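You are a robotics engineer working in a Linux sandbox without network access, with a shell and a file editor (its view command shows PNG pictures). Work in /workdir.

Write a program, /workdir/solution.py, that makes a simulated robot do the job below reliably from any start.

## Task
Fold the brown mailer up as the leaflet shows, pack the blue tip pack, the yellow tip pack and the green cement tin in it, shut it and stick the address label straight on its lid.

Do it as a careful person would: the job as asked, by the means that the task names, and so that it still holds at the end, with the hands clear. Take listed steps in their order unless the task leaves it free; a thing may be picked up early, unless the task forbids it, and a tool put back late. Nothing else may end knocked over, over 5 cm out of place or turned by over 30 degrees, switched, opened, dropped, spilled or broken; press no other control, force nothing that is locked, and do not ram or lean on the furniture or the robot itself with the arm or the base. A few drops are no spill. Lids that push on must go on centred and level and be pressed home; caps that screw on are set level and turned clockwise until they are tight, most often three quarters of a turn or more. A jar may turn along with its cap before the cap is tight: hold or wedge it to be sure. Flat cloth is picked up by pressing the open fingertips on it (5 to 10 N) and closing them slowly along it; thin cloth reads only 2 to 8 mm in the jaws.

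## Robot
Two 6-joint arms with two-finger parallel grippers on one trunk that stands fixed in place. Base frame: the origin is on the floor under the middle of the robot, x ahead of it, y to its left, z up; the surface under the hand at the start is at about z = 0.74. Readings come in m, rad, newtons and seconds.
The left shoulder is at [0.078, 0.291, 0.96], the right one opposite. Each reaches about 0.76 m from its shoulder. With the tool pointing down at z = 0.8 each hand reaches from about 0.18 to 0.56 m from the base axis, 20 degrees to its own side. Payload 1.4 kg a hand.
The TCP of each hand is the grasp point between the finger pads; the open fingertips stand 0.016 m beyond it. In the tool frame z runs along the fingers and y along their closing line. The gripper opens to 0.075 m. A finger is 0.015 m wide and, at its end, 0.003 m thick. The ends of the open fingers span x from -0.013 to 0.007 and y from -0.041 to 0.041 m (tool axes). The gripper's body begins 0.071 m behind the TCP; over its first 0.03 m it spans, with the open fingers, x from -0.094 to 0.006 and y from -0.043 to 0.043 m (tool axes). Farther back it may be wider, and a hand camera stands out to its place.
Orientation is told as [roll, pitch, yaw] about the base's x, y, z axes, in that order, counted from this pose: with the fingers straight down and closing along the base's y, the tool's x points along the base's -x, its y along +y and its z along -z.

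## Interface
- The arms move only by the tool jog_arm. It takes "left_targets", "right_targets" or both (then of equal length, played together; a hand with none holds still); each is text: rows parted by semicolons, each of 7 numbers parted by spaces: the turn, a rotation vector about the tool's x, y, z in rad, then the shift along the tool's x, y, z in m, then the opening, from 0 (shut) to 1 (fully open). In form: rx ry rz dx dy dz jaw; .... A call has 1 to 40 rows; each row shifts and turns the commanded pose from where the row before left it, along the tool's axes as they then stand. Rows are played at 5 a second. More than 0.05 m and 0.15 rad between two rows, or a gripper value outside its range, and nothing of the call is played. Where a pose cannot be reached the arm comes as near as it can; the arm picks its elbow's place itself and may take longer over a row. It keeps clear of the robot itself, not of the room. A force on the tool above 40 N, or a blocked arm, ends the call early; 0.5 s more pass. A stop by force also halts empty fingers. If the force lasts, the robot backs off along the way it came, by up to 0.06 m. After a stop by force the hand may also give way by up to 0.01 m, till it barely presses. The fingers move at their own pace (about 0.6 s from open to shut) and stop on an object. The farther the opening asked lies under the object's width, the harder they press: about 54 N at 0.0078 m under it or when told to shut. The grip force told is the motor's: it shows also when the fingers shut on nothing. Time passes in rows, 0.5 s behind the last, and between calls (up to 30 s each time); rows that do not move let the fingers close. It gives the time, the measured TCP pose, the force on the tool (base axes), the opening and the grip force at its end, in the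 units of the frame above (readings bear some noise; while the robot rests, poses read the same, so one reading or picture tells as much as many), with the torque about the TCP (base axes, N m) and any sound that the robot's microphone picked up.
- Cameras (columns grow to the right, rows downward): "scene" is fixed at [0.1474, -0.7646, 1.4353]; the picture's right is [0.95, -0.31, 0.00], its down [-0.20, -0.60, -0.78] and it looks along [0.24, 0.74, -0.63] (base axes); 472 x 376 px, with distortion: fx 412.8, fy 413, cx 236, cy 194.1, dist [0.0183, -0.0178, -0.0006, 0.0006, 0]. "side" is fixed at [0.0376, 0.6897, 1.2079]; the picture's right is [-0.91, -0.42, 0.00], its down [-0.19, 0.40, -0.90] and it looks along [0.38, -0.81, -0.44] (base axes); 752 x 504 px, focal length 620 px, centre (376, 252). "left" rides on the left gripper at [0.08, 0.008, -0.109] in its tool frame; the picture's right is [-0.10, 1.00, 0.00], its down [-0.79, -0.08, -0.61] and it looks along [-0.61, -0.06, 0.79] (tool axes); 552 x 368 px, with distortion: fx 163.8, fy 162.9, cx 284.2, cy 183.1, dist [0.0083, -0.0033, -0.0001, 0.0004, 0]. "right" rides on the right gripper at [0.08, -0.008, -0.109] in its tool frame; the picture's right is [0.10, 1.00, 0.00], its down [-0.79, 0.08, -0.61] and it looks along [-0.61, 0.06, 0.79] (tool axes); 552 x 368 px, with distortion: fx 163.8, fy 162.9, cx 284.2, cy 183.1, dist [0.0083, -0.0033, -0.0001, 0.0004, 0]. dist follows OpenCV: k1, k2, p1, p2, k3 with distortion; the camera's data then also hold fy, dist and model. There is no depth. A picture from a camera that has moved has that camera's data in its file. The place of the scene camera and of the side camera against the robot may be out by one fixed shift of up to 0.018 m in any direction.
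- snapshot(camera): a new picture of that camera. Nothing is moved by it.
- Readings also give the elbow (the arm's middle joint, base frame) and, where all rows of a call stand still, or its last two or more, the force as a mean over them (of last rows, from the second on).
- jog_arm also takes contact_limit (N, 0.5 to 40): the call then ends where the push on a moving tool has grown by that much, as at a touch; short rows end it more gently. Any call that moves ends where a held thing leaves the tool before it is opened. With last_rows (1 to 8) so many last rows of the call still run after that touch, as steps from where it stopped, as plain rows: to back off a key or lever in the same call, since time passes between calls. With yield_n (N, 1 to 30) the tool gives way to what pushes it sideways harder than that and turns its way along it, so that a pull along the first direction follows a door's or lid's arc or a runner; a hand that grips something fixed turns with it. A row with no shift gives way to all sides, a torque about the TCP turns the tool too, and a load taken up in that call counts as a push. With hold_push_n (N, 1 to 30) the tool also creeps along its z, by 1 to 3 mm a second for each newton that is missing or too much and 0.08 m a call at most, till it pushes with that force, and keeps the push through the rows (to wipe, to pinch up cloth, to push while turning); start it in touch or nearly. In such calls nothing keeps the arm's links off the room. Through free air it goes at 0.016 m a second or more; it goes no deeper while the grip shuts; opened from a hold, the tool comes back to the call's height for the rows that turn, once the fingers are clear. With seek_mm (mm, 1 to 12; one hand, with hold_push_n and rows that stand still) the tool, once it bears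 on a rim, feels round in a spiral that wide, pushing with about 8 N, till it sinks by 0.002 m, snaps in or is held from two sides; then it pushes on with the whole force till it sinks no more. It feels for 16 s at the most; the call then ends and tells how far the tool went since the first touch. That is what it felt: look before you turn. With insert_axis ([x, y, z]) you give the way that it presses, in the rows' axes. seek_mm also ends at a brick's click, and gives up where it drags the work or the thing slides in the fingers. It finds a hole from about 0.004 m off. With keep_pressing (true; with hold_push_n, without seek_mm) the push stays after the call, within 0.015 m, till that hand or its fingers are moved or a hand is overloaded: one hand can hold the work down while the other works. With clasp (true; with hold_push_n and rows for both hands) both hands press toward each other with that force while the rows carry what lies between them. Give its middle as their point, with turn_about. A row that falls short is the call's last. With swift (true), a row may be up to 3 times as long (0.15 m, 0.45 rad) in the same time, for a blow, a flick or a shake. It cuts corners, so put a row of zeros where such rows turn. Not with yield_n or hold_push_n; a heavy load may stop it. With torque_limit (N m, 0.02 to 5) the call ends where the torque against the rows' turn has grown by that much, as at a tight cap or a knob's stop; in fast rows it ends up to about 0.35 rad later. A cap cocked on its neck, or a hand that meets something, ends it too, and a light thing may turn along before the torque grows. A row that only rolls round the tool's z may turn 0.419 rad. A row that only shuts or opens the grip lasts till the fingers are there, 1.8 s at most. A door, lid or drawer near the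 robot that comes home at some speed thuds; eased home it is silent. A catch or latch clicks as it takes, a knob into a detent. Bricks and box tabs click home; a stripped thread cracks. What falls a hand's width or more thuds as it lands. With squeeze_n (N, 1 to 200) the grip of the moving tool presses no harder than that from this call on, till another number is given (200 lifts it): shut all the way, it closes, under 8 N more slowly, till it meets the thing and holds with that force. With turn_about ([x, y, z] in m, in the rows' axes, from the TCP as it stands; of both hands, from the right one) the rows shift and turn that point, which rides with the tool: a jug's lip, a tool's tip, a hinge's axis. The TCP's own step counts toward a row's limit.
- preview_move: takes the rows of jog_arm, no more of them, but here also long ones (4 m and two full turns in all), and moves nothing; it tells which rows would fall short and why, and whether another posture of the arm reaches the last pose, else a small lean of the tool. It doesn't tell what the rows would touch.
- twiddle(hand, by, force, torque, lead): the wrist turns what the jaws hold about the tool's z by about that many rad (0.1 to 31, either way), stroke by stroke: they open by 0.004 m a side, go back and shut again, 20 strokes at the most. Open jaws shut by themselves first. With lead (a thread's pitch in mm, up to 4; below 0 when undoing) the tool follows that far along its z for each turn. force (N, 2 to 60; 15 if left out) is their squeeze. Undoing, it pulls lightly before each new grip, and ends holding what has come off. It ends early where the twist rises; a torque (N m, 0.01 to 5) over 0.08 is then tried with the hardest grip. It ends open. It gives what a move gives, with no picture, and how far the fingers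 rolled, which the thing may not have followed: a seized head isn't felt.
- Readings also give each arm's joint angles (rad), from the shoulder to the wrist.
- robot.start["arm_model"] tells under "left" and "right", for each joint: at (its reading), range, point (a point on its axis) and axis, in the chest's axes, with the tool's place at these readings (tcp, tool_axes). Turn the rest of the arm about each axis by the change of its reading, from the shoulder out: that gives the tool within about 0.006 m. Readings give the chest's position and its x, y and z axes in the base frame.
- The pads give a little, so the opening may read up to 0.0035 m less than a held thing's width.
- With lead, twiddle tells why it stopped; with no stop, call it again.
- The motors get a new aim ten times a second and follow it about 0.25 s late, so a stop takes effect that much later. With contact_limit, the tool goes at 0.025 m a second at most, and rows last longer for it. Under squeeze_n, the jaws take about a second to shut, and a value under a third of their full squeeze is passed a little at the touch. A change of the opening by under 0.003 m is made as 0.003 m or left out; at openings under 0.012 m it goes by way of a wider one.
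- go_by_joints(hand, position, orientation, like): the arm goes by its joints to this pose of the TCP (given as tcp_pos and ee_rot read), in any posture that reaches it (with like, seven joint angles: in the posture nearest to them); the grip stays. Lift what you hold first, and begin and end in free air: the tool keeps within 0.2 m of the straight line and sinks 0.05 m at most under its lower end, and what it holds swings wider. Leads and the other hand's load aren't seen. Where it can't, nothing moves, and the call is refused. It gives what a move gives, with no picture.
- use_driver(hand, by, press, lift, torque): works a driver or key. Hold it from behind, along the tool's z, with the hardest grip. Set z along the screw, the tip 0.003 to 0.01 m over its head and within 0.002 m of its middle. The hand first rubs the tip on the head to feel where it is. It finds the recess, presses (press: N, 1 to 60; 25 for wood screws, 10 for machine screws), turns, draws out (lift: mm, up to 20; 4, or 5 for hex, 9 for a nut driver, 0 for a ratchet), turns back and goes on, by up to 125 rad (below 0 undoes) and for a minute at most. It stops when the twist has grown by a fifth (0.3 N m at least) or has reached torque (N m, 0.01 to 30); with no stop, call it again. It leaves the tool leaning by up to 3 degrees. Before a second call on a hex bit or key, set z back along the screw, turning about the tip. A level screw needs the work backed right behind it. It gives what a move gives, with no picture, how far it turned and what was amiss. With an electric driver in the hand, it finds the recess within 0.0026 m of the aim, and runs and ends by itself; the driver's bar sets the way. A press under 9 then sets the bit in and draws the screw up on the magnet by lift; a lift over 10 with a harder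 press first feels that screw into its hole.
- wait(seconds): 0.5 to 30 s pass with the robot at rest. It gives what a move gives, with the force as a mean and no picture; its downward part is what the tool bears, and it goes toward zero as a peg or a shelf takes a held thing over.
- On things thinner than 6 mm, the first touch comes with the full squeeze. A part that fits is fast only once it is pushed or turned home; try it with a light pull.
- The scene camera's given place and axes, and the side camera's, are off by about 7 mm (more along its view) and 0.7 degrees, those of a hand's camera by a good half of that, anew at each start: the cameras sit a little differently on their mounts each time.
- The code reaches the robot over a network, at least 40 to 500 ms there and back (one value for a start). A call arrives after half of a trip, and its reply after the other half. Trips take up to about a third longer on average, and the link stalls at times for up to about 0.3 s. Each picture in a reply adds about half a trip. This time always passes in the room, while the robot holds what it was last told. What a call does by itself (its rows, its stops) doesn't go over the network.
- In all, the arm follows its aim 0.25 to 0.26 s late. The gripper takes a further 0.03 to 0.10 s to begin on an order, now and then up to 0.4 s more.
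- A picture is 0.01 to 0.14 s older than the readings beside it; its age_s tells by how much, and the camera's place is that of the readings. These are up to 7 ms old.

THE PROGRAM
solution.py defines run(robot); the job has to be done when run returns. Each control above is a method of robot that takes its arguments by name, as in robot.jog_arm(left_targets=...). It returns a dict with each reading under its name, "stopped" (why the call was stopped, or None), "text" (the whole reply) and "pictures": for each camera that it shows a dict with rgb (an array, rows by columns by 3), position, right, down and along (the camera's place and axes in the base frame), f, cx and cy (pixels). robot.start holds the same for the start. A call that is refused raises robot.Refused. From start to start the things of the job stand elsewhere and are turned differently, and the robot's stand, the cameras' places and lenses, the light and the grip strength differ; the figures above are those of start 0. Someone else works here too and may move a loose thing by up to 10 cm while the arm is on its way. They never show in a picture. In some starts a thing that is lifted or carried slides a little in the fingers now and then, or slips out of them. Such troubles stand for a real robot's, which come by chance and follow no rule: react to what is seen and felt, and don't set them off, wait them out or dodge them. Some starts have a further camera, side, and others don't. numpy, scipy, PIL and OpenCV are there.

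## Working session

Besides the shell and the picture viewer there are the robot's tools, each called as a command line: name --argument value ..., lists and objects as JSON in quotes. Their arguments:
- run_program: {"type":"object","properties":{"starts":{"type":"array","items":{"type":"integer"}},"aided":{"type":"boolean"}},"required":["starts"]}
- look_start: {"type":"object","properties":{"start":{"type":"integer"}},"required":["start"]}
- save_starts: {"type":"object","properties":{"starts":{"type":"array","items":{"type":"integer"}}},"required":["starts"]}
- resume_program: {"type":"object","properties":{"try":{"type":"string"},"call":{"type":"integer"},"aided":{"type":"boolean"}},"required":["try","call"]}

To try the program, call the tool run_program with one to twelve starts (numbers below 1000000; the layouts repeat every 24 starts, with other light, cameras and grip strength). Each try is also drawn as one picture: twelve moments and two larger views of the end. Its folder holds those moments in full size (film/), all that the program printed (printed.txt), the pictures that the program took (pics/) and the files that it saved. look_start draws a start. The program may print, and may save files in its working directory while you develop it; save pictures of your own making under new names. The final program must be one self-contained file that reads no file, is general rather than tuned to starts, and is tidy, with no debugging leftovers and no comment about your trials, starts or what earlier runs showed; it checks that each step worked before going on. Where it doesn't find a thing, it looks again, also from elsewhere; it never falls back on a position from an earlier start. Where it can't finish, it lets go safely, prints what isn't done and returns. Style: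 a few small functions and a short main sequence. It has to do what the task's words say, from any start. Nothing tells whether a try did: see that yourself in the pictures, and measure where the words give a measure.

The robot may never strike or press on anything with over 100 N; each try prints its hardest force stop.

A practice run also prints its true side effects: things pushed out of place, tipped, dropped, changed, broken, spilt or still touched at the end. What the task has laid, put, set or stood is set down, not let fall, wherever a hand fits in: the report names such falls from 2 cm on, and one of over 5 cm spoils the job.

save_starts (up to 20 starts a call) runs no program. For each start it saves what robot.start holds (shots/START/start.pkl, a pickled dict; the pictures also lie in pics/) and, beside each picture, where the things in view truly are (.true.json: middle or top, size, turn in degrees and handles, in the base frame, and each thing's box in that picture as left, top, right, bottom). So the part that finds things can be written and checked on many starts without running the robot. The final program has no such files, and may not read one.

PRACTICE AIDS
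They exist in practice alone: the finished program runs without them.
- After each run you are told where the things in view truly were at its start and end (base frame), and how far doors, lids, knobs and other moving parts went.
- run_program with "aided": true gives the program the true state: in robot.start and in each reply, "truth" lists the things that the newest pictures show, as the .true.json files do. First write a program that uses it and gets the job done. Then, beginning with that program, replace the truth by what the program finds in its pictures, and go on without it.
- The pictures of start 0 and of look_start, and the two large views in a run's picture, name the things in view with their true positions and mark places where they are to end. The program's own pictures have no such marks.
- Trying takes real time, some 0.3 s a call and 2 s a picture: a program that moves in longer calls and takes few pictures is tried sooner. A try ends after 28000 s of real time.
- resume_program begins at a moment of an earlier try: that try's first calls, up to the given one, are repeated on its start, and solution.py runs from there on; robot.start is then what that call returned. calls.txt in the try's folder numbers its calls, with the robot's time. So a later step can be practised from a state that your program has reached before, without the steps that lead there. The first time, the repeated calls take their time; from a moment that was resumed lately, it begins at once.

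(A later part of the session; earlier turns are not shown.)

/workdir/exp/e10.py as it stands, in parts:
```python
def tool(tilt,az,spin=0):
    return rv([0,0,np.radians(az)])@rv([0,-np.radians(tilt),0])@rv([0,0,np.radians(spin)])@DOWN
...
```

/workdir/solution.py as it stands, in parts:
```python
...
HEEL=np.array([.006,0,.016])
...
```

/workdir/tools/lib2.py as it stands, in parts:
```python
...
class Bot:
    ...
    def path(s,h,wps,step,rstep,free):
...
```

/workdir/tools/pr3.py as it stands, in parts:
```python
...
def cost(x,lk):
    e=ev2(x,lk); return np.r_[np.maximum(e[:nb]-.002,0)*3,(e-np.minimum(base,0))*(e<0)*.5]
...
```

View /workdir/runs/021_start11/film.png

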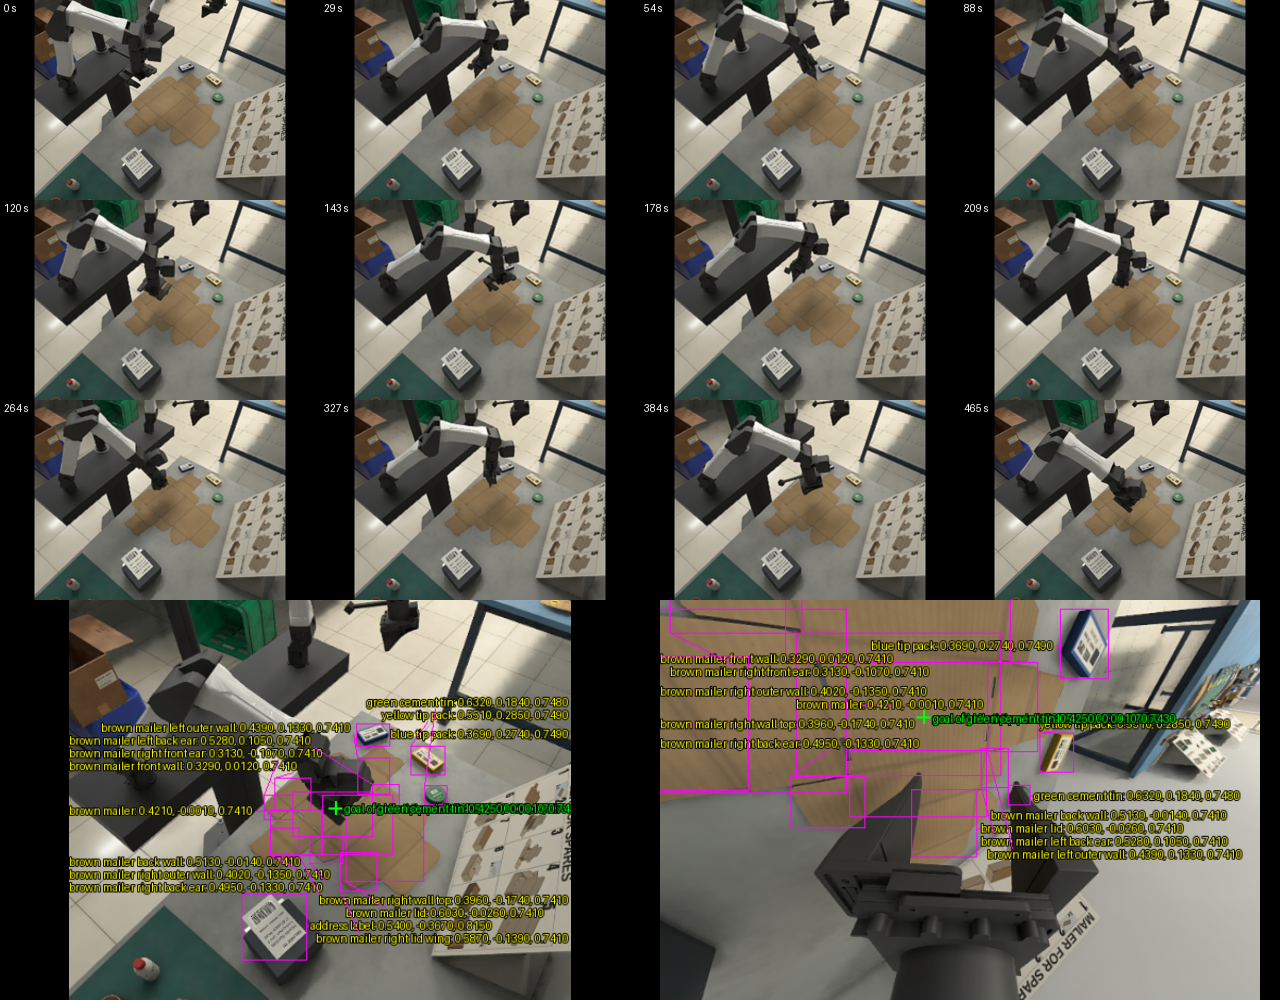

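```bash
mkdir -p /workdir/src; cd /workdir
cat > src/a_math.py <<'E'
import cv2
import numpy as np
from scipy.ndimage import map_coordinates
from scipy.spatial.transform import Rotation

U, V, Z = np.eye(3)
HANDS = ('left', 'right')
rad, deg = np.radians, np.degrees


def unit(v):
    v = np.asarray(v, float)
    return v / np.maximum(np.linalg.norm(v, axis=-1, keepdims=True), 1e-12)


def dot(a, b):
    return (a * b).sum(-1)


def apply(R, v):
    return np.einsum('...ij,...j->...i', R, v)


def exp(v):
    return Rotation.from_rotvec(v).as_matrix()


def log(R):
    return Rotation.from_matrix(R).as_rotvec()


def turn(axis, degrees):
    return exp(unit(axis) * rad(degrees))


def axes(z, x):
    """Tool axes with the fingers along z and the camera side as near to x as can be."""
    z = unit(z)
    x = unit(x - z * dot(z, np.asarray(x))[..., None])
    return np.stack([x, np.cross(z, x), z], -1)
E
cat > src/b_arm.py <<'E'


# ---------------------------------------------------------------- the arms

JOINTS = [0, 1, 3, 4, 5, 6]
GAIN = np.array([80, 80, 80, 10, 10, 10.])
FRICTION = np.array([2.5, 4.5, 4, 3, 2.5, 4]) * 1e-3
SAG = rad([.05, .05, .02, .29, .6, 0])
SHOULDER, UPPER, FORE, CRANK, DROP = .02, .264, .2523, .2404, .074
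WRIST = np.array([-.044, 0, -.1663])
TIP = np.array([0, 0, .016])
OPEN = .075


def balls_along(a, b, r, n):
    return [(*p, r) for p in np.linspace(a, b, n)]


def hand_balls():
    """Spheres that fill the shut hand, in tool axes, and the way each one goes as the jaws open."""
    finger = [(-.003, .0015, .013, .003), (.003, .0015, .013, .003), (.002, .002, .005, .004), (-.008, .002, .005, .004)]
    finger += balls_along((.001, .003, -.005), (-.018, .003, -.005), .005, 3)
    finger += balls_along((-.001, .005, -.018), (-.029, .005, -.018), .007, 3)
    finger += balls_along((-.005, .009, -.036), (-.048, .009, -.038), .011, 4)
    finger += balls_along((-.009, .015, -.058), (-.08, .015, -.058), .015, 4)
    body = [b for y in (-.03, 0, .03) for b in balls_along((-.012, y, -.078), (-.076, y, -.078), .018, 3)]
    body += balls_along((-.044, 0, -.105), (-.044, 0, -.166), .031, 3)
    body += balls_along((0, 0, -.125), (.055, 0, -.125), .01, 4) + [(.085, 0, -.117, .02)]
    balls = np.vstack([finger, np.array(finger) * [1, -1, 1, 1], body])
    return balls, np.repeat([.5, -.5, 0], [len(finger), len(finger), len(body)])


HAND, SPREAD = hand_balls()


class Arm:
    """Closed-form kinematics. error holds six joint offsets, then the mount's shift and turn."""

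    def __init__(self, model, chest, error):
        self.side = np.sign(model['point'][0][1])
        self.foot = np.array([*model['point'][0][:2], model['point'][1][2]]) + chest
        self.low, self.high = np.array(model['range'])[JOINTS].T
        self.error = error

    def chain(self, q):
        """TCP, tool axes, joint points and joint axes of the nominal arm."""
        q = np.moveaxis(np.asarray(q), -1, 0)[..., None]
        out = U * np.cos(q[0]) - V * self.side * np.sin(q[0])
        across = np.cross(Z, out)
        way = lambda angle: out * np.sin(angle) + Z * np.cos(angle)
        pitch = q[1] + q[2] + q[3]
        shoulder = self.foot + SHOULDER * out
        elbow = shoulder + UPPER * way(q[1])
        knuckle = elbow + FORE * way(q[1] + q[2] - CRANK)
        wrist = knuckle + DROP * way(pitch)
        swing = way(pitch - np.pi / 2)
        z = way(pitch) * np.sin(q[4]) - across * self.side * np.cos(q[4])
        x = -swing * np.cos(q[5]) + np.cross(z, swing) * self.side * np.sin(q[5])
        R = np.stack([x, np.cross(z, x), z], -1)
        points = np.stack([self.foot + 0 * out, shoulder, elbow, knuckle, wrist, wrist], -2)
        spins = np.stack([0 * out - Z * self.side, across, across, across, swing * self.side, -z * self.side], -2)
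        return wrist - R @ WRIST, R, points, spins

    def joints(self, tcp, R):
        """Nominal joint angles for a pose; out of reach, the elbow's angle is below its range."""
        wrist = tcp + R @ WRIST - self.foot
        out = unit(wrist * [1, 1, 0])
        z = R[..., 2]
        pitch = np.arctan2(-dot(z, out), -z[..., 2]) + np.pi
        r = dot(wrist, out) - SHOULDER - DROP * np.sin(pitch)
        h = wrist[..., 2] - DROP * np.cos(pitch)
        c = (r * r + h * h - UPPER ** 2 - FORE ** 2) / (2 * UPPER * FORE)
        bend = np.arccos(np.clip(c, -1, 1))
        q1 = np.arctan2(r, h) - np.arctan2(FORE * np.sin(bend), UPPER + FORE * np.cos(bend))
        swing = -out * np.cos(pitch)[..., None] + Z * np.sin(pitch)[..., None]
        return np.stack([-self.side * np.arctan2(out[..., 1], out[..., 0]), q1,
                         bend + CRANK - 10 * np.maximum(c - 1, 0), pitch - q1 - bend - CRANK,
                         np.arccos(np.clip(-self.side * dot(z, np.cross(Z, out)), -1, 1)),
                         np.arctan2(self.side * dot(R[..., 0], np.cross(z, swing)), -dot(R[..., 0], swing))], -1)

    def slack(self, q):
        """How far the joints are from their ends and from a stretched elbow."""
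        return np.minimum(np.minimum(q - self.low, self.high - q).min(-1), q[..., 2] - CRANK - .15)

    def effort(self, q, force, point=TIP):
        """Joint torques that put a force on the work at a point of the tool."""
        tcp, R, points, spins = self.chain(q)
        return dot(np.cross(spins, (tcp + apply(R, point))[..., None, :] - points), np.asarray(force)[..., None, :])

    def sag(self, q, effort=0):
        """How far the links stand from their readings, by offsets and under load."""
        tcp, R, points, spins = self.chain(q)
        middles = np.stack([points[..., 1:3, :].mean(-2), points[..., 2:4, :].mean(-2), points[..., 4, :],
                            tcp + R @ [-.03, 0, -.09]], -2)
        borne = np.array([[12, 10, 8, 8], [12, 10, 8, 8], [0, 10, 8, 8], [0, 0, 8, 8], [0, 0, 0, 8], [0, 0, 0, 8]])
        load = dot(np.cross(borne @ middles - borne.sum(1)[:, None] * points, -Z), spins) - effort
        return self.error[:6] + SAG * load + np.tanh(load / .1) * [0, 0, 0, .0024, 0, 0]

    def true(self, q, effort=0):
        """The chain as it truly stands at these readings."""
        tcp, R, points, spins = self.chain(q + self.sag(q, effort))
        B = exp(self.error[9:12])
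        place = lambda p: (p - self.foot) @ B.T + self.foot + self.error[6:9]
        return place(tcp), B @ R, place(points), spins @ B.T

    def readings(self, tcp, R, force=np.zeros(3), point=TIP):
        """Readings at which the tool truly has this pose, and the torques for the force."""
        B = exp(self.error[9:12])
        q = self.joints((tcp - self.foot - self.error[6:9]) @ B + self.foot, B.T @ R)
        effort = self.effort(q, force, point)
        return q - self.sag(q, effort), effort

    def balls(self, q, jaw):
        """Spheres that fill hand and arm: centres and radii."""
        tcp, R, points, spins = self.true(q)
        hand = HAND[:, :3] + SPREAD[:, None] * V * np.asarray(jaw)[..., None, None]
        shoulder, elbow, knuckle, wrist = (points[..., k, :] for k in (1, 2, 3, 4))
        swing, down = spins[..., 4, :] * self.side, unit(wrist - knuckle)
        crook = elbow + .06 * np.cross(unit(knuckle - elbow), spins[..., 2, :])
        arm = [wrist - .072 * swing, wrist - .035 * swing, wrist + .035 * swing, wrist + .07 * swing + .022 * down,
               wrist + .07 * swing - .015 * down, knuckle + .015 * down]
        arm += [crook + (knuckle - crook) * k for k in np.linspace(0, .84, 6)]
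        arm += [shoulder + (elbow - shoulder) * k for k in np.linspace(.25, 1, 4)]
        centres = np.concatenate([tcp[..., None, :] + hand @ np.swapaxes(R, -1, -2), np.stack(arm, -2)], -2)
        return centres, np.r_[HAND[:, 3], .032, .032, .032, .028, .028, .05, [.035] * 6, [.045] * 4]


def gap_between(a, b):
    """Least distance between two sets of spheres."""
    d = dot(a[0], a[0])[..., :, None] + dot(b[0], b[0])[..., None, :] - 2 * a[0] @ np.swapaxes(b[0], -1, -2)
    return (np.sqrt(np.maximum(d, 0)) - a[1][:, None] - b[1]).min((-1, -2))
E
cat > /tmp/t.py <<'E'
import pickle,re,time
exec(open('/workdir/src/a_math.py').read()+open('/workdir/src/b_arm.py').read())
np.set_printoptions(precision=4,suppress=True,linewidth=200)
DOWN=np.diag([-1.,1,-1]); E=[]
for s in range(24):
    st=pickle.load(open(f'/workdir/shots/{s}/start.pkl','rb'))
    for h in HANDS:
        a=Arm(st['arm_model'][h],np.array(st['chest position']),np.zeros(12)); q=np.array(st[h+'_joint angles'])[JOINTS]; p,R,P,A=a.chain(q)
        E.append(np.r_[p-st[h+'_tcp_pos'],log(R@(Rotation.from_euler('xyz',st[h+'_ee_rot']).as_matrix()@DOWN).T),abs(a.joints(p,R)-q).max(),abs(A-np.array(st['arm_model'][h]['axis'])[JOINTS]).max(),a.foot*[1,a.side,1]])
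print(np.mean(E,0),np.std(E,0))
import sys; sys.path.insert(0,'/workdir/tools'); import os; os.chdir('/workdir/tools'); import pr
A={h:Arm(pr.am[h],np.array([0,0,.96]),np.zeros(12)) for h in HANDS}; q,w,qr,wr=[np.array([s[i] for s in pr.S]) for i in range(4)]
t=time.time(); g=gap_between(A['left'].balls(q,w),A['right'].balls(qr,wr)); print(time.time()-t,np.percentile(g,[0,5,25,50,75,90,97,100])*1e3)
cal=pickle.load(open('/workdir/ck/cal.pkl','rb')); a=A['left']; a.error=cal[11,'left']; p,R=a.true(q)[:2]; print(abs(a.readings(p,R)[0]-q).max(0))
E
python3 /tmp/t.py
```

```text
[ 0.0001 -0.      0.0001 -0.0001 -0.     -0.0001  0.      0.001   0.06    0.3     0.96  ] [0.0003 0.0003 0.0003 0.0008 0.001  0.0008 0.     0.0005 0.0001 0.0001 0.0001]
0.17508220672607422 [-51.7893 -21.1064 -13.2968  -6.5245  -1.624    2.8401   6.8887  17.2553]
[0.     0.0001 0.0001 0.0033 0.0002 0.    ]
```

```bash
cd /workdir; cat > tools/lib3.py <<'E'
import os, pickle, time, itertools
np.set_printoptions(precision=4,suppress=True,linewidth=200)
H=HANDS; DOWN=np.diag([-1.,1,-1]); HEEL=np.array([.006,0,.016]); TOE=np.array([-.006,0,.016]); OTHER=dict(zip(H,H[::-1]))
def notes(r):
    return ' // '.join(l for l in r['text'].split('\n') if l and not l.startswith(('t:','left_','right_','chest','left joints','right joints','stops so far')))
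def truth(r,name):
    for t in r.get('truth',[]):
        if t['name']==name: return t
def angles(r):
    return {''.join(w[0] for w in t['name'][13:].split()):t['now'] for t in r.get('truth',[]) if 'now' in t}
def mm(v): return np.round(np.array(v)*1e3,1).tolist()
class G:
    def __init__(s,p,R,jaw=0,F=(0,0,0),pt=TIP): s.p=np.array(p,float); s.R=R; s.jaw=jaw; s.F=np.array(F,float); s.pt=np.array(pt,float)
    def but(s,**k): return G(**{**s.__dict__,**k})
    def by(s,d,**k): return s.but(p=s.p+d,**k)
    def at(s,pt): return s.but(p=s.p+s.R@(np.array(pt)-s.pt),pt=pt)
    def moved(s,R,t): return s.but(p=R@s.p+t,R=R@s.R,F=R@s.F)
    def turned(s,o,axis,d): R=turn(axis,d); return s.moved(R,o-R@o)
    def tcp(s): return s.p-s.R@s.pt
class Bot:
    def __init__(s,robot,start,ck=None):
        s.r=robot; s.last=robot.start; cal=pickle.load(open('/workdir/ck/cal.pkl','rb'))
        if ck: s.am,s.cmd,goal,s.n,s.M=pickle.load(open('/workdir/ck/'+ck+'.pkl','rb'))
        else: s.am=robot.start['arm_model']; s.n=0; s.sync(); s.see()
        s.C={h:Arm(s.am[h],np.array([0,0,.96]),cal[start,h][:12]) for h in H}
        s.goal={h:G(**goal[h]) if ck else G(*s.C[h].true(s.q(h))[:2],s.last[h+'_width'],pt=[0,0,0]) for h in H}
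    def see(s):
        t=truth(s.last,'brown mailer')
        if t: s.M=turn(Z,t['yaw']),np.array([*t['centre'][:2],.74])
        return t and (t['centre'],t['yaw'],t['tilt'])
    def sync(s): s.cmd={h:(np.array(s.last[h+'_tcp_pos']),Rotation.from_euler('xyz',s.last[h+'_ee_rot']).as_matrix()@DOWN) for h in H}
    def q(s,h): return np.array(s.last[h+'_joint angles'])[JOINTS]
    def where(s,h):
        g=s.goal[h]; C=s.C[h]; q=s.q(h); p,R=C.true(q,C.effort(q,g.F,g.pt))[:2]; return (p+R@g.pt-s.M[1])@s.M[0],deg(log(R@g.R.T)@s.M[0])
    def tell(s,h): p,r=s.where(h); return '%s %s %s F%s'%(h[0],mm(p),r.round(1).tolist(),(np.array(s.last[h+'_wrist_force'])@s.M[0]).round().astype(int).tolist())
    def qs(s,h,gs):
        gs=[g.moved(*s.M) for g in gs]; return s.C[h].readings(np.array([g.tcp() for g in gs]),np.array([g.R for g in gs]))[0]
    def check(s,h,gs,other=None):
        "slack (rad), table, stand, other-arm clearances per goal"
        C=s.C[h]; q=s.qs(h,gs); c,r=C.balls(q,np.array([g.jaw for g in gs])); o=OTHER[h]; n=len(HAND); up=np.r_[HAND[:,2]<-.02,[True]*(len(r)-n)]
        ob=s.C[o].balls(s.qs(o,other),np.array([g.jaw for g in other])) if other else s.C[o].balls(s.q(o)[None],np.array([s.goal[o].jaw]))
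        gap=np.min([gap_between((c,r),(x,ob[1])) for x in ob[0]],0)
        return np.c_[C.slack(q),(c[...,2]-r)[:,up].min(1)-.743,np.maximum(c[:,:n,0]-r[:n]-.17,c[:,:n,2]-r[:n]-.85).min(1),gap]
    def best(s,h,cands,other=None,cap=(.25,.02,.02,.04),cost=None):
        keys=list(cands); P=[cands[k] if type(cands[k])==list else [cands[k]] for k in keys]; flat=[g for p in P for g in p]
        ok=s.C[h].slack(s.qs(h,flat)).reshape(len(P),-1).min(1)>.02; keys=[k for k,o in zip(keys,ok) if o]; P=[p for p,o in zip(P,ok) if o]
        c=s.check(h,[g for p in P for g in p],other).reshape(len(P),-1,4).min(1); sc=np.minimum(c/cap,1).min(1)+.1*np.minimum(c/cap,1).mean(1)-(np.array([cost(k) for k in keys]) if cost else 0)
        i=sc.argmax(); print('best',h,keys[i],c[i].round(3)); return cands[keys[i]]
    def path(s,h,wps,step,rstep,free):
        g=s.goal[h]; C=s.C[h]; q,t=C.readings(g.tcp(),g.R,g.F,g.pt); d=t/GAIN; out=[]; sg=np.zeros(6)
        for w in wps:
            w=w.moved(*s.M); g=g.at(w.pt)
            if free:
                q1=C.readings(w.tcp(),w.R)[0]; assert C.slack(q1)>-.02,('IK',h,w.p,q1)
                n=int(abs(q1-q).max()/.11)+1; out+=[(q+(q1-q)*i/n+d*(1-i/n),w.jaw) for i in range(1,n+1)]; q=q1; d=0
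            else:
                r=log(g.R.T@w.R); n=max(1,int(np.ceil(max(np.linalg.norm(w.p-g.p)/step,np.linalg.norm(r)/rstep,np.linalg.norm(w.F-g.F)/6)-1e-6)))
                for k in np.arange(1,n+1)/n:
                    m=w.but(p=g.p+(w.p-g.p)*k,R=g.R@exp(r*k),F=g.F+(w.F-g.F)*k); q1,t=C.readings(m.tcp(),m.R,m.F,m.pt); d=t/GAIN; assert C.slack(q1)>-.03,('IK',h,m.p,q1)
                    sg=np.where(abs(q1-q)>5e-4,np.sign(q1-q),sg); q=q1; out.append((q+d+FRICTION*sg,w.jaw))
            g=w
        s.goal[h]=g; fine=[]; p0,R0=s.cmd[h]
        for q,j in out:
            q=np.clip(q,C.low+.005,C.high-.005); q[2]=max(q[2],CRANK+.05)
            p,R=C.chain(q)[:2]; d=log(R0.T@R); n=int(max(np.linalg.norm(p-p0)/0.048,np.linalg.norm(d)/0.145))+1
            fine+=[(p0+(p-p0)*i/n,R0@exp(d*i/n),min(1,j/.075)) for i in range(1,n+1)]; p0,R0=p,R
        return fine
    def call(s,name,**kw):
        r=getattr(s.r,name)(**kw); s.n+=1
        if 't' in r: s.last=r
        return r
    def snap(s,*cams):
        a={}
        for c in cams: a.update(angles(s.call('snapshot',camera=c)))
        return ' '.join('%s=%g'%(k,v) for k,v in sorted(a.items()) if abs(v)>.15)
    def g(s,h): R,t=s.M; return s.goal[h].moved(R.T,-R.T@t)
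    def go(s,left=None,right=None,step=0.03,rstep=0.1,free=False,**kw):
        paths={h:s.path(h,w if type(w)==list else [w],step,rstep,free) for h,w in (('left',left),('right',right)) if w}
        n=max(len(v) for v in paths.values())
        for k in range(0,n,40):
            a={}
            for h,v in paths.items():
                rows=[]
                for i in range(k,min(n,k+40)):
                    p,R,j=v[min(i,len(v)-1)]; p0,R0=s.cmd[h]
                    rows.append(' '.join('%.5f'%x for x in np.r_[log(R0.T@R),R0.T@(p-p0),j])); s.cmd[h]=(p,R)
                a[h+'_targets']=';'.join(rows)
            r=s.call('jog_arm',**a,**kw)
            if notes(r): print('NOTE',notes(r)[:160])
            if r['stopped'] or 'out of reach' in r['text']:
                s.sync()
                if 'contact_limit' not in kw: raise SystemExit
                break
        return s.last
    def save(s,name):
        pickle.dump((s.am,s.cmd,{h:g.__dict__ for h,g in s.goal.items()},s.n,s.M),open('/workdir/ck/'+name+'.pkl','wb')); print('CK',name,s.n)
    def nat(s,h,p,tilt,spin=0,az=0):
        R,t=s.M; d=(R@np.array(p)+t-s.C[h].foot)*[1,1,0]; d=turn(Z,az)@unit(d)@R
        return axes(d*np.sin(rad(tilt))-Z*np.cos(rad(tilt)),-d)@turn(Z,spin)
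    def holders(s,h,pts,jaw=.07):
        return {(p,t,az,fl):G([*p,.003],s.nat(h,[*p,0],t,fl,az),jaw,pt=TOE if fl else HEEL) for p in pts for t in(0,15,30,42) for az in range(-120,121,30) for fl in(0,180)}
def pad(R,w,toward): return np.array([0,-w/2*np.sign(R[:,1]@toward),.016])
class Fake:
    "dry run: no physics"
    def __init__(s,start):
        import json,glob
        s.start=pickle.load(open(f'/workdir/shots/{start}/start.pkl','rb')); s.start['truth']=[t for f in glob.glob(f'/workdir/shots/{start}/pics/*.true.json') for t in json.load(open(f))['things']]; s.start.update(text='',stopped=None)
    def __getattr__(s,n): return lambda **k:s.start
E
cat > mk.sh <<'E'
#!/bin/bash
cat /workdir/src/a_math.py /workdir/src/b_arm.py /workdir/tools/lib3.py "$@" > /workdir/solution.py
E
cat > dry.sh <<'E'
#!/bin/bash
cd /workdir; python3 -c "
exec(open('solution.py').read().replace(\"def save(s,name):\",\"def save(s,name):\n        return\"))
run(Fake(${1:-11}))" 2>&1 | grep -v '^[0-9 ]' | cut -c1-200 | tail -${2:-12}
E
chmod +x dry.sh; cat > exp/e11.py <<'E'
def run(robot):
    b=Bot(robot,11); W=.075; o=np.array([0,-.0563,.0015])
    R0=axes(-Z,U); lift=G([.04,-.134,0],turn(U,6)@R0,W,pt=pad(R0,W,V))
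    hold=b.best('left',b.holders('left',[(u,v) for u in(-.06,-.03,0) for v in(.03,.07,.1)]),[lift,lift.turned(o,-U,20)],cost=lambda k:-k[0][0]*2)
    b.go(hold.by([0,0,.08]),free=True); b.go(hold); b.go(hold.but(F=[0,0,-20]),lift.by([0,0,.03]),free=False); print(b.tell('left')); b.save('h')
    for lean,push,ang,n in((6,3,15,3),(6,6,15,3),(12,3,15,3),(4,3,15,1),(4,1.5,15,3)):
        g=lift.but(R=turn(U,lean)@R0)
        b.go(right=[g.by([0,0,.01])]); b.go(right=[g,g.but(F=[0,0,-2])],step=.004)
        g=g.by([0,.004,0],F=[0,push+1.5,-2]); b.go(right=[g,g]); s2=b.tell('right')
        g=g.but(F=[0,push,0]); b.go(right=[g.turned(o,-U,ang*(i+1)/n) for i in range(n)],rstep=1)
        a=b.snap('side'); print(lean,push,s2,'|',b.tell('right'),a)
        b.go(right=b.g('right').by([0,-.02,.01],F=[0,0,0])); print('   rest',b.snap('side'),b.see())
        b.go(right=lift.by([0,-.005,.03]))
E
python3 - <<'E'
s=open('/workdir/exp/e11.py').read()
s=s.replace("b.go(hold.by([0,0,.08]),free=True); b.go(hold); b.go(hold.but(F=[0,0,-20]),lift.by([0,0,.03]),free=False)","b.go(right=lift.by([0,0,.08]),free=True); b.go(hold.by([0,0,.08]),free=True); b.go(hold); b.go(hold.but(F=[0,0,-20]))")
open('/workdir/exp/e11.py','w').write(s)
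E
./mk.sh exp/e11.py; ./dry.sh
```

```text
best left ((-0.06, 0.1), 42, -60, 0) [0.879 0.026 0.292 0.037]
l [-524.1, -198.4, 201.5] [-39.7, 26.2, 83.9] F[-1, 0, 1]
```

run_program --starts '[11]' --aided true

```text
start 11: the program ran to its end; ended at 49 s after 44 calls; force stops 0; side effects: parcel back is still touched; parcel lid is still touched; picture: runs/022_start11/film.png
truly, at the start (base frame, m): brown mailer middle [0.421, -0.001, 0.741], turned -98.0 degrees; blue tip pack middle [0.369, 0.274, 0.749], turned -116.0 degrees; brown mailer inside top [0.425, -0.001, 0.743], turned -98.0 degrees; yellow tip pack middle [0.551, 0.285, 0.749], turned 166.0 degrees; green cement tin middle [0.632, 0.184, 0.748], turned 66.0 degrees; address label middle [0.54, -0.367, 0.815], turned -99.0 degrees; brown mailer right front ear middle [0.313, -0.107, 0.741], turned to -0.0 degrees (shut 90.0, open 0.0); brown mailer right outer wall middle [0.402, -0.135, 0.741], turned to -0.0 degrees (shut 90.0, open 0.0); brown mailer right wall top middle [0.396, -0.174, 0.741], turned to 0.0 degrees (shut 90.0, open 0.0); brown mailer right inner wall middle [0.391, -0.213, 0.741], turned to 0.0 degrees (shut 90.0, open 0.0); brown mailer front wall middle [0.329, 0.012, 0.741], turned to -0.0 degrees (shut 90.0, open 0.0); brown mailer right back ear middle [0.495, -0.133, 0.741], turned to 0.0 degrees (shut 90.0, open 0.0); brown mailer back wall middle [0.513, -0.014, 0.741], turned to -0.0 degrees (shut 90.0, open 0.0); brown mailer left front ear middle [0.347, 0.131, 0.741], turned to -0.0 degrees (shut 90.0, open 0.0); brown mailer right lid wing middle [0.587, -0.139, 0.741], turned to 0.0 degrees (shut 90.0, open 0.0); brown mailer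 left outer wall middle [0.439, 0.133, 0.741], turned to -0.0 degrees (shut 90.0, open 0.0)
truly, at the end (base frame, m): brown mailer middle [0.423, -0.002, 0.742], turned -97.0 degrees; blue tip pack middle [0.369, 0.274, 0.749], turned -116.0 degrees; brown mailer inside top [0.427, -0.002, 0.743], turned -97.0 degrees; yellow tip pack middle [0.551, 0.285, 0.749], turned 166.0 degrees; green cement tin middle [0.632, 0.184, 0.748], turned 66.0 degrees; address label middle [0.54, -0.367, 0.815], turned -99.0 degrees; brown mailer left back ear middle [0.529, 0.106, 0.742], turned to 0.1 degrees (shut 90.0, open 0.0); brown mailer front wall middle [0.331, 0.01, 0.742], turned to 1.0 degrees (shut 90.0, open 0.0); brown mailer back wall middle [0.516, -0.013, 0.741], turned to -0.0 degrees (shut 90.0, open 0.0); brown mailer right front ear middle [0.317, -0.11, 0.742], turned to -0.0 degrees (shut 90.0, open 0.0); brown mailer left lid wing middle [0.62, 0.089, 0.742], turned to 0.1 degrees (shut 90.0, open 0.0); brown mailer lid middle [0.606, -0.025, 0.741], turned to 0.0 degrees (shut 90.0, open 0.0); brown mailer left outer wall middle [0.44, 0.132, 0.742], turned to 0.2 degrees (shut 90.0, open 0.0); brown mailer left wall top middle [0.445, 0.172, 0.742], turned to -0.0 degrees (shut 90.0, open 0.0); brown mailer right outer wall middle [0.406, -0.136, 0.742], turned to 0.1 degrees (shut 90.0, open 0.0); brown mailer left front ear middle [0.347, 0.129, 0.742], turned to -0.0 degrees (shut 90.0, open 0.0)
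truly, parts that move: brown mailer right front ear turns from 90 (shut) to 0 (open) degrees: -0 at the start, -0 to -0 on the way, -0 at the end; brown mailer right outer wall turns from 90 (shut) to 0 (open) degrees: -0 at the start, -0 to 0.6 on the way, 0.1 at the end; brown mailer right wall top turns from 90 (shut) to 0 (open) degrees: 0 at the start, 0 to 0 on the way, 0 at the end; brown mailer right inner wall turns from 90 (shut) to 0 (open) degrees: 0 at the start, 0 to 0 on the way, 0 at the end; brown mailer front wall turns from 90 (shut) to 0 (open) degrees: -0 at the start, -0.2 to 7.9 on the way, 1 at the end; brown mailer right back ear turns from 90 (shut) to 0 (open) degrees: 0 at the start, 0 to 0 on the way, 0 at the end; brown mailer back wall turns from 90 (shut) to 0 (open) degrees: -0 at the start, -0 to 4.4 on the way, -0 at the end; brown mailer left front ear turns from 90 (shut) to 0 (open) degrees: -0 at the start, -0 to -0 on the way, -0 at the end
best left ((-0.06, 0.1), 42, -60, 0) [0.879 0.026 0.292 0.037]
l [-58.1, 99.5, 2.4] [-0.2, 0.1, -0.0] F[1, 4, 20]
CK h 4
6 3 r [41.7, -127.5, -0.5] [0.7, -0.3, 0.3] F[2, -6, 2] | r [38.1, -118.5, 18.7] [1.6, 0.6, -0.0] F[5, -4, 1] low=0.3 row=0.2
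   rest low=0.3 row=0.2 ([0.421, -0.001, 0.742], -98.0, 0)
6 6 r [40.3, -126.8, 0.0] [0.9, -0.2, 0.1] F[0, -8, 2] | r [41.5, -125.9, 17.2] [0.8, -0.4, 0.1] F[6, -10, 2] bw=2.3 fw=7.9 low=0.4 row=0.2
   rest low=0.3 row=0.2 ([0.422, -0.001, 0.742], -97.0, 0)
12 3 r [41.0, -127.6, -0.1] [0.7, -0.2, -0.0] F[4, -8, 2] | r [40.4, -127.4, 17.1] [0.2, 0.2, 0.1] F[4, -7, 0] bw=4.4 fw=1.8 low=0.8 row=0.6
   rest fw=0.9 low=0.3 row=0.3 ([0.422, -0.001, 0.742], -97.0, 0)
4 3 r [40.5, -127.2, -0.1] [0.9, -0.5, 0.0] F[6, -8, 4] | r [38.8, -119.3, 18.7] [1.6, 0.5, 0.0] F[5, -5, 2] fw=-0.2 low=0.2
   rest fw=-0.2 low=0.2 ([0.423, -0.002, 0.742], -97.0, 0)
4 1.5 r [40.8, -127.7, -0.3] [0.8, -0.3, 0.2] F[3, -5, 2] | r [37.3, -119.2, 18.3] [1.8, 0.7, -0.0] F[0, -2, 2] fw=1 low=0.2
   rest fw=1 low=0.2 ([0.423, -0.002, 0.742], -97.0, 0)
```

```bash
cd /workdir; cat > exp/e11.py <<'E'
def run(robot):
    b=Bot(robot,11); W=.075; o=np.array([0,-.0563,.0015])
    R0=axes(-Z,U); lift=G([.06,-.134,0],turn(U,8)@R0,W,pt=pad(R0,W,V))
    def arc(g,a,k): h=g.turned(o,-U,a); return h.but(R=turn(-U,k*a)@g.R)
    hold=b.best('left',b.holders('left',[(u,v) for u in(-.09,-.07,-.05,-.03) for v in(0,.02)],.06),[lift,arc(lift,40,.3)],cost=lambda k:-k[0][0]*4)
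    b.go(right=lift.by([0,0,.08]),free=True); b.go(hold.by([0,0,.08]),free=True); b.go(hold); b.go(hold.but(F=[0,0,-22])); print(b.tell('left')); b.save('h')
    for push,ang,k in((6,15,.3),(6,30,.3),(6,45,.3)):
        g=lift
        b.go(right=[g.by([0,0,.01])]); b.go(right=[g,g.but(F=[0,0,-2])],step=.004)
        g=g.by([0,.006,0],F=[0,push+1.5,-2]); b.go(right=[g,g]); s2=b.tell('right')
        g=g.but(F=[0,push,0])
        for a0 in range(0,ang,15):
            b.go(right=[arc(g,a0+a,k) for a in(5,10,15)],rstep=1)
            print(push,a0+15,b.tell('right'),b.snap('right'))
        b.go(right=b.g('right').by([0,-.025,.01],F=[0,0,0])); b.go(right=lift.by([0,-.005,.06])); print('   rest',b.snap('right'),b.see())
E
./mk.sh exp/e11.py; ./dry.sh
```

```text
best left ((-0.09, 0.02), 42, -90, 0) [0.25  0.026 0.222 0.043]
l [-524.2, -198.5, 201.7] [-34.1, 38.6, 111.9] F[-1, 0, 1]
```

run_program --starts '[11]' --aided true

```text
start 11: the program ran to its end; ended at 38 s after 34 calls; force stops 0; side effects: parcel is still touched; parcel left side is still touched; picture: runs/023_start11/film.png
truly, at the start (base frame, m): brown mailer middle [0.421, -0.001, 0.741], turned -98.0 degrees; blue tip pack middle [0.369, 0.274, 0.749], turned -116.0 degrees; brown mailer inside top [0.425, -0.001, 0.743], turned -98.0 degrees; yellow tip pack middle [0.551, 0.285, 0.749], turned 166.0 degrees; green cement tin middle [0.632, 0.184, 0.748], turned 66.0 degrees; address label middle [0.54, -0.367, 0.815], turned -99.0 degrees; brown mailer right front ear middle [0.313, -0.107, 0.741], turned to -0.0 degrees (shut 90.0, open 0.0); brown mailer right outer wall middle [0.402, -0.135, 0.741], turned to -0.0 degrees (shut 90.0, open 0.0); brown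 mailer right wall top middle [0.396, -0.174, 0.741], turned to 0.0 degrees (shut 90.0, open 0.0); brown mailer right inner wall middle [0.391, -0.213, 0.741], turned to 0.0 degrees (shut 90.0, open 0.0); brown mailer front wall middle [0.329, 0.012, 0.741], turned to -0.0 degrees (shut 90.0, open 0.0); brown mailer right back ear middle [0.495, -0.133, 0.741], turned to 0.0 degrees (shut 90.0, open 0.0); brown mailer back wall middle [0.513, -0.014, 0.741], turned to -0.0 degrees (shut 90.0, open 0.0); brown mailer left front ear middle [0.347, 0.131, 0.741], turned to -0.0 degrees (shut 90.0, open 0.0); brown mailer right lid wing middle [0.587, -0.139, 0.741], turned to 0.0 degrees (shut 90.0, open 0.0); brown mailer left outer wall middle [0.439, 0.133, 0.741], turned to -0.0 degrees (shut 90.0, open 0.0)
truly, at the end (base frame, m): brown mailer middle [0.435, -0.004, 0.741], turned -92.0 degrees; blue tip pack middle [0.369, 0.274, 0.749], turned -116.0 degrees; brown mailer inside top [0.439, -0.004, 0.743], turned -92.0 degrees; yellow tip pack middle [0.551, 0.285, 0.749], turned 166.0 degrees; green cement tin middle [0.632, 0.184, 0.748], turned 66.0 degrees; address label middle [0.54, -0.367, 0.815], turned -99.0 degrees; brown mailer left outer wall middle [0.439, 0.131, 0.741], turned to -0.0 degrees (shut 90.0, open 0.0); brown mailer left back ear middle [0.53, 0.113, 0.742], turned to 0.2 degrees (shut 90.0, open 0.0); brown mailer left wall top middle [0.44, 0.171, 0.741], turned to 0.0 degrees (shut 90.0, open 0.0); brown mailer front wall middle [0.343, -0.001, 0.742], turned to 0.0 degrees (shut 90.0, open 0.0); brown mailer right front ear middle [0.34, -0.122, 0.742], turned to 0.0 degrees (shut 90.0, open 0.0); brown mailer left front ear middle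 [0.347, 0.119, 0.742], turned to 0.0 degrees (shut 90.0, open 0.0); brown mailer left inner wall middle [0.441, 0.21, 0.742], turned to 0.0 degrees (shut 90.0, open 0.0); brown mailer back wall middle [0.529, -0.007, 0.742], turned to 0.0 degrees (shut 90.0, open 0.0); brown mailer right outer wall middle [0.432, -0.139, 0.742], turned to 0.0 degrees (shut 90.0, open 0.0); brown mailer left lid wing middle [0.622, 0.105, 0.742], turned to 0.2 degrees (shut 90.0, open 0.0)
truly, parts that move: brown mailer right front ear turns from 90 (shut) to 0 (open) degrees: -0 at the start, -0 to -0 on the way, 0 at the end; brown mailer right outer wall turns from 90 (shut) to 0 (open) degrees: -0 at the start, -0 to -0 on the way, 0 at the end; brown mailer right wall top turns from 90 (shut) to 0 (open) degrees: 0 at the start, 0 to 0 on the way, -0 at the end; brown mailer right inner wall turns from 90 (shut) to 0 (open) degrees: 0 at the start, 0 to 0 on the way, 0 at the end; brown mailer front wall turns from 90 (shut) to 0 (open) degrees: -0 at the start, -0 to 10.1 on the way, 0 at the end; brown mailer right back ear turns from 90 (shut) to 0 (open) degrees: 0 at the start, 0 to 0 on the way, 0 at the end; brown mailer back wall turns from 90 (shut) to 0 (open) degrees: -0 at the start, -0 to -0 on the way, 0 at the end; brown mailer left front ear turns from 90 (shut) to 0 (open) degrees: -0 at the start, -0 to -0 on the way, 0 at the end
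best left ((-0.09, 0.02), 42, -90, 0) [0.25  0.026 0.222 0.043]
l [-91.6, 22.5, 3.6] [0.1, 0.2, 0.2] F[0, -6, 23]
CK h 4
6 15 r [57.6, -104.0, 14.1] [3.9, 0.7, -0.1] F[2, -2, -2] 
   rest  ([0.427, -0.002, 0.741], -95.0, 0)
6 15 r [65.7, -121.9, 12.3] [1.0, -1.1, 0.2] F[6, -9, 0] fw=9.5
6 30 r [50.0, -84.7, 32.9] [7.0, 2.3, 0.3] F[1, -2, 0] 
   rest  ([0.431, -0.003, 0.741], -93.0, 0)
6 15 r [63.3, -122.4, 13.5] [1.1, -0.5, 0.2] F[3, -6, -1] fw=10.1
6 30 r [49.1, -84.0, 32.7] [7.3, 2.6, 0.4] F[1, -2, 1] lbe=0.2
6 45 r [51.5, -76.1, 42.1] [6.9, 1.9, 0.3] F[1, -4, 0] lbe=0.2
   rest lbe=0.2 llw=0.2 ([0.435, -0.004, 0.741], -92.0, 0)
```

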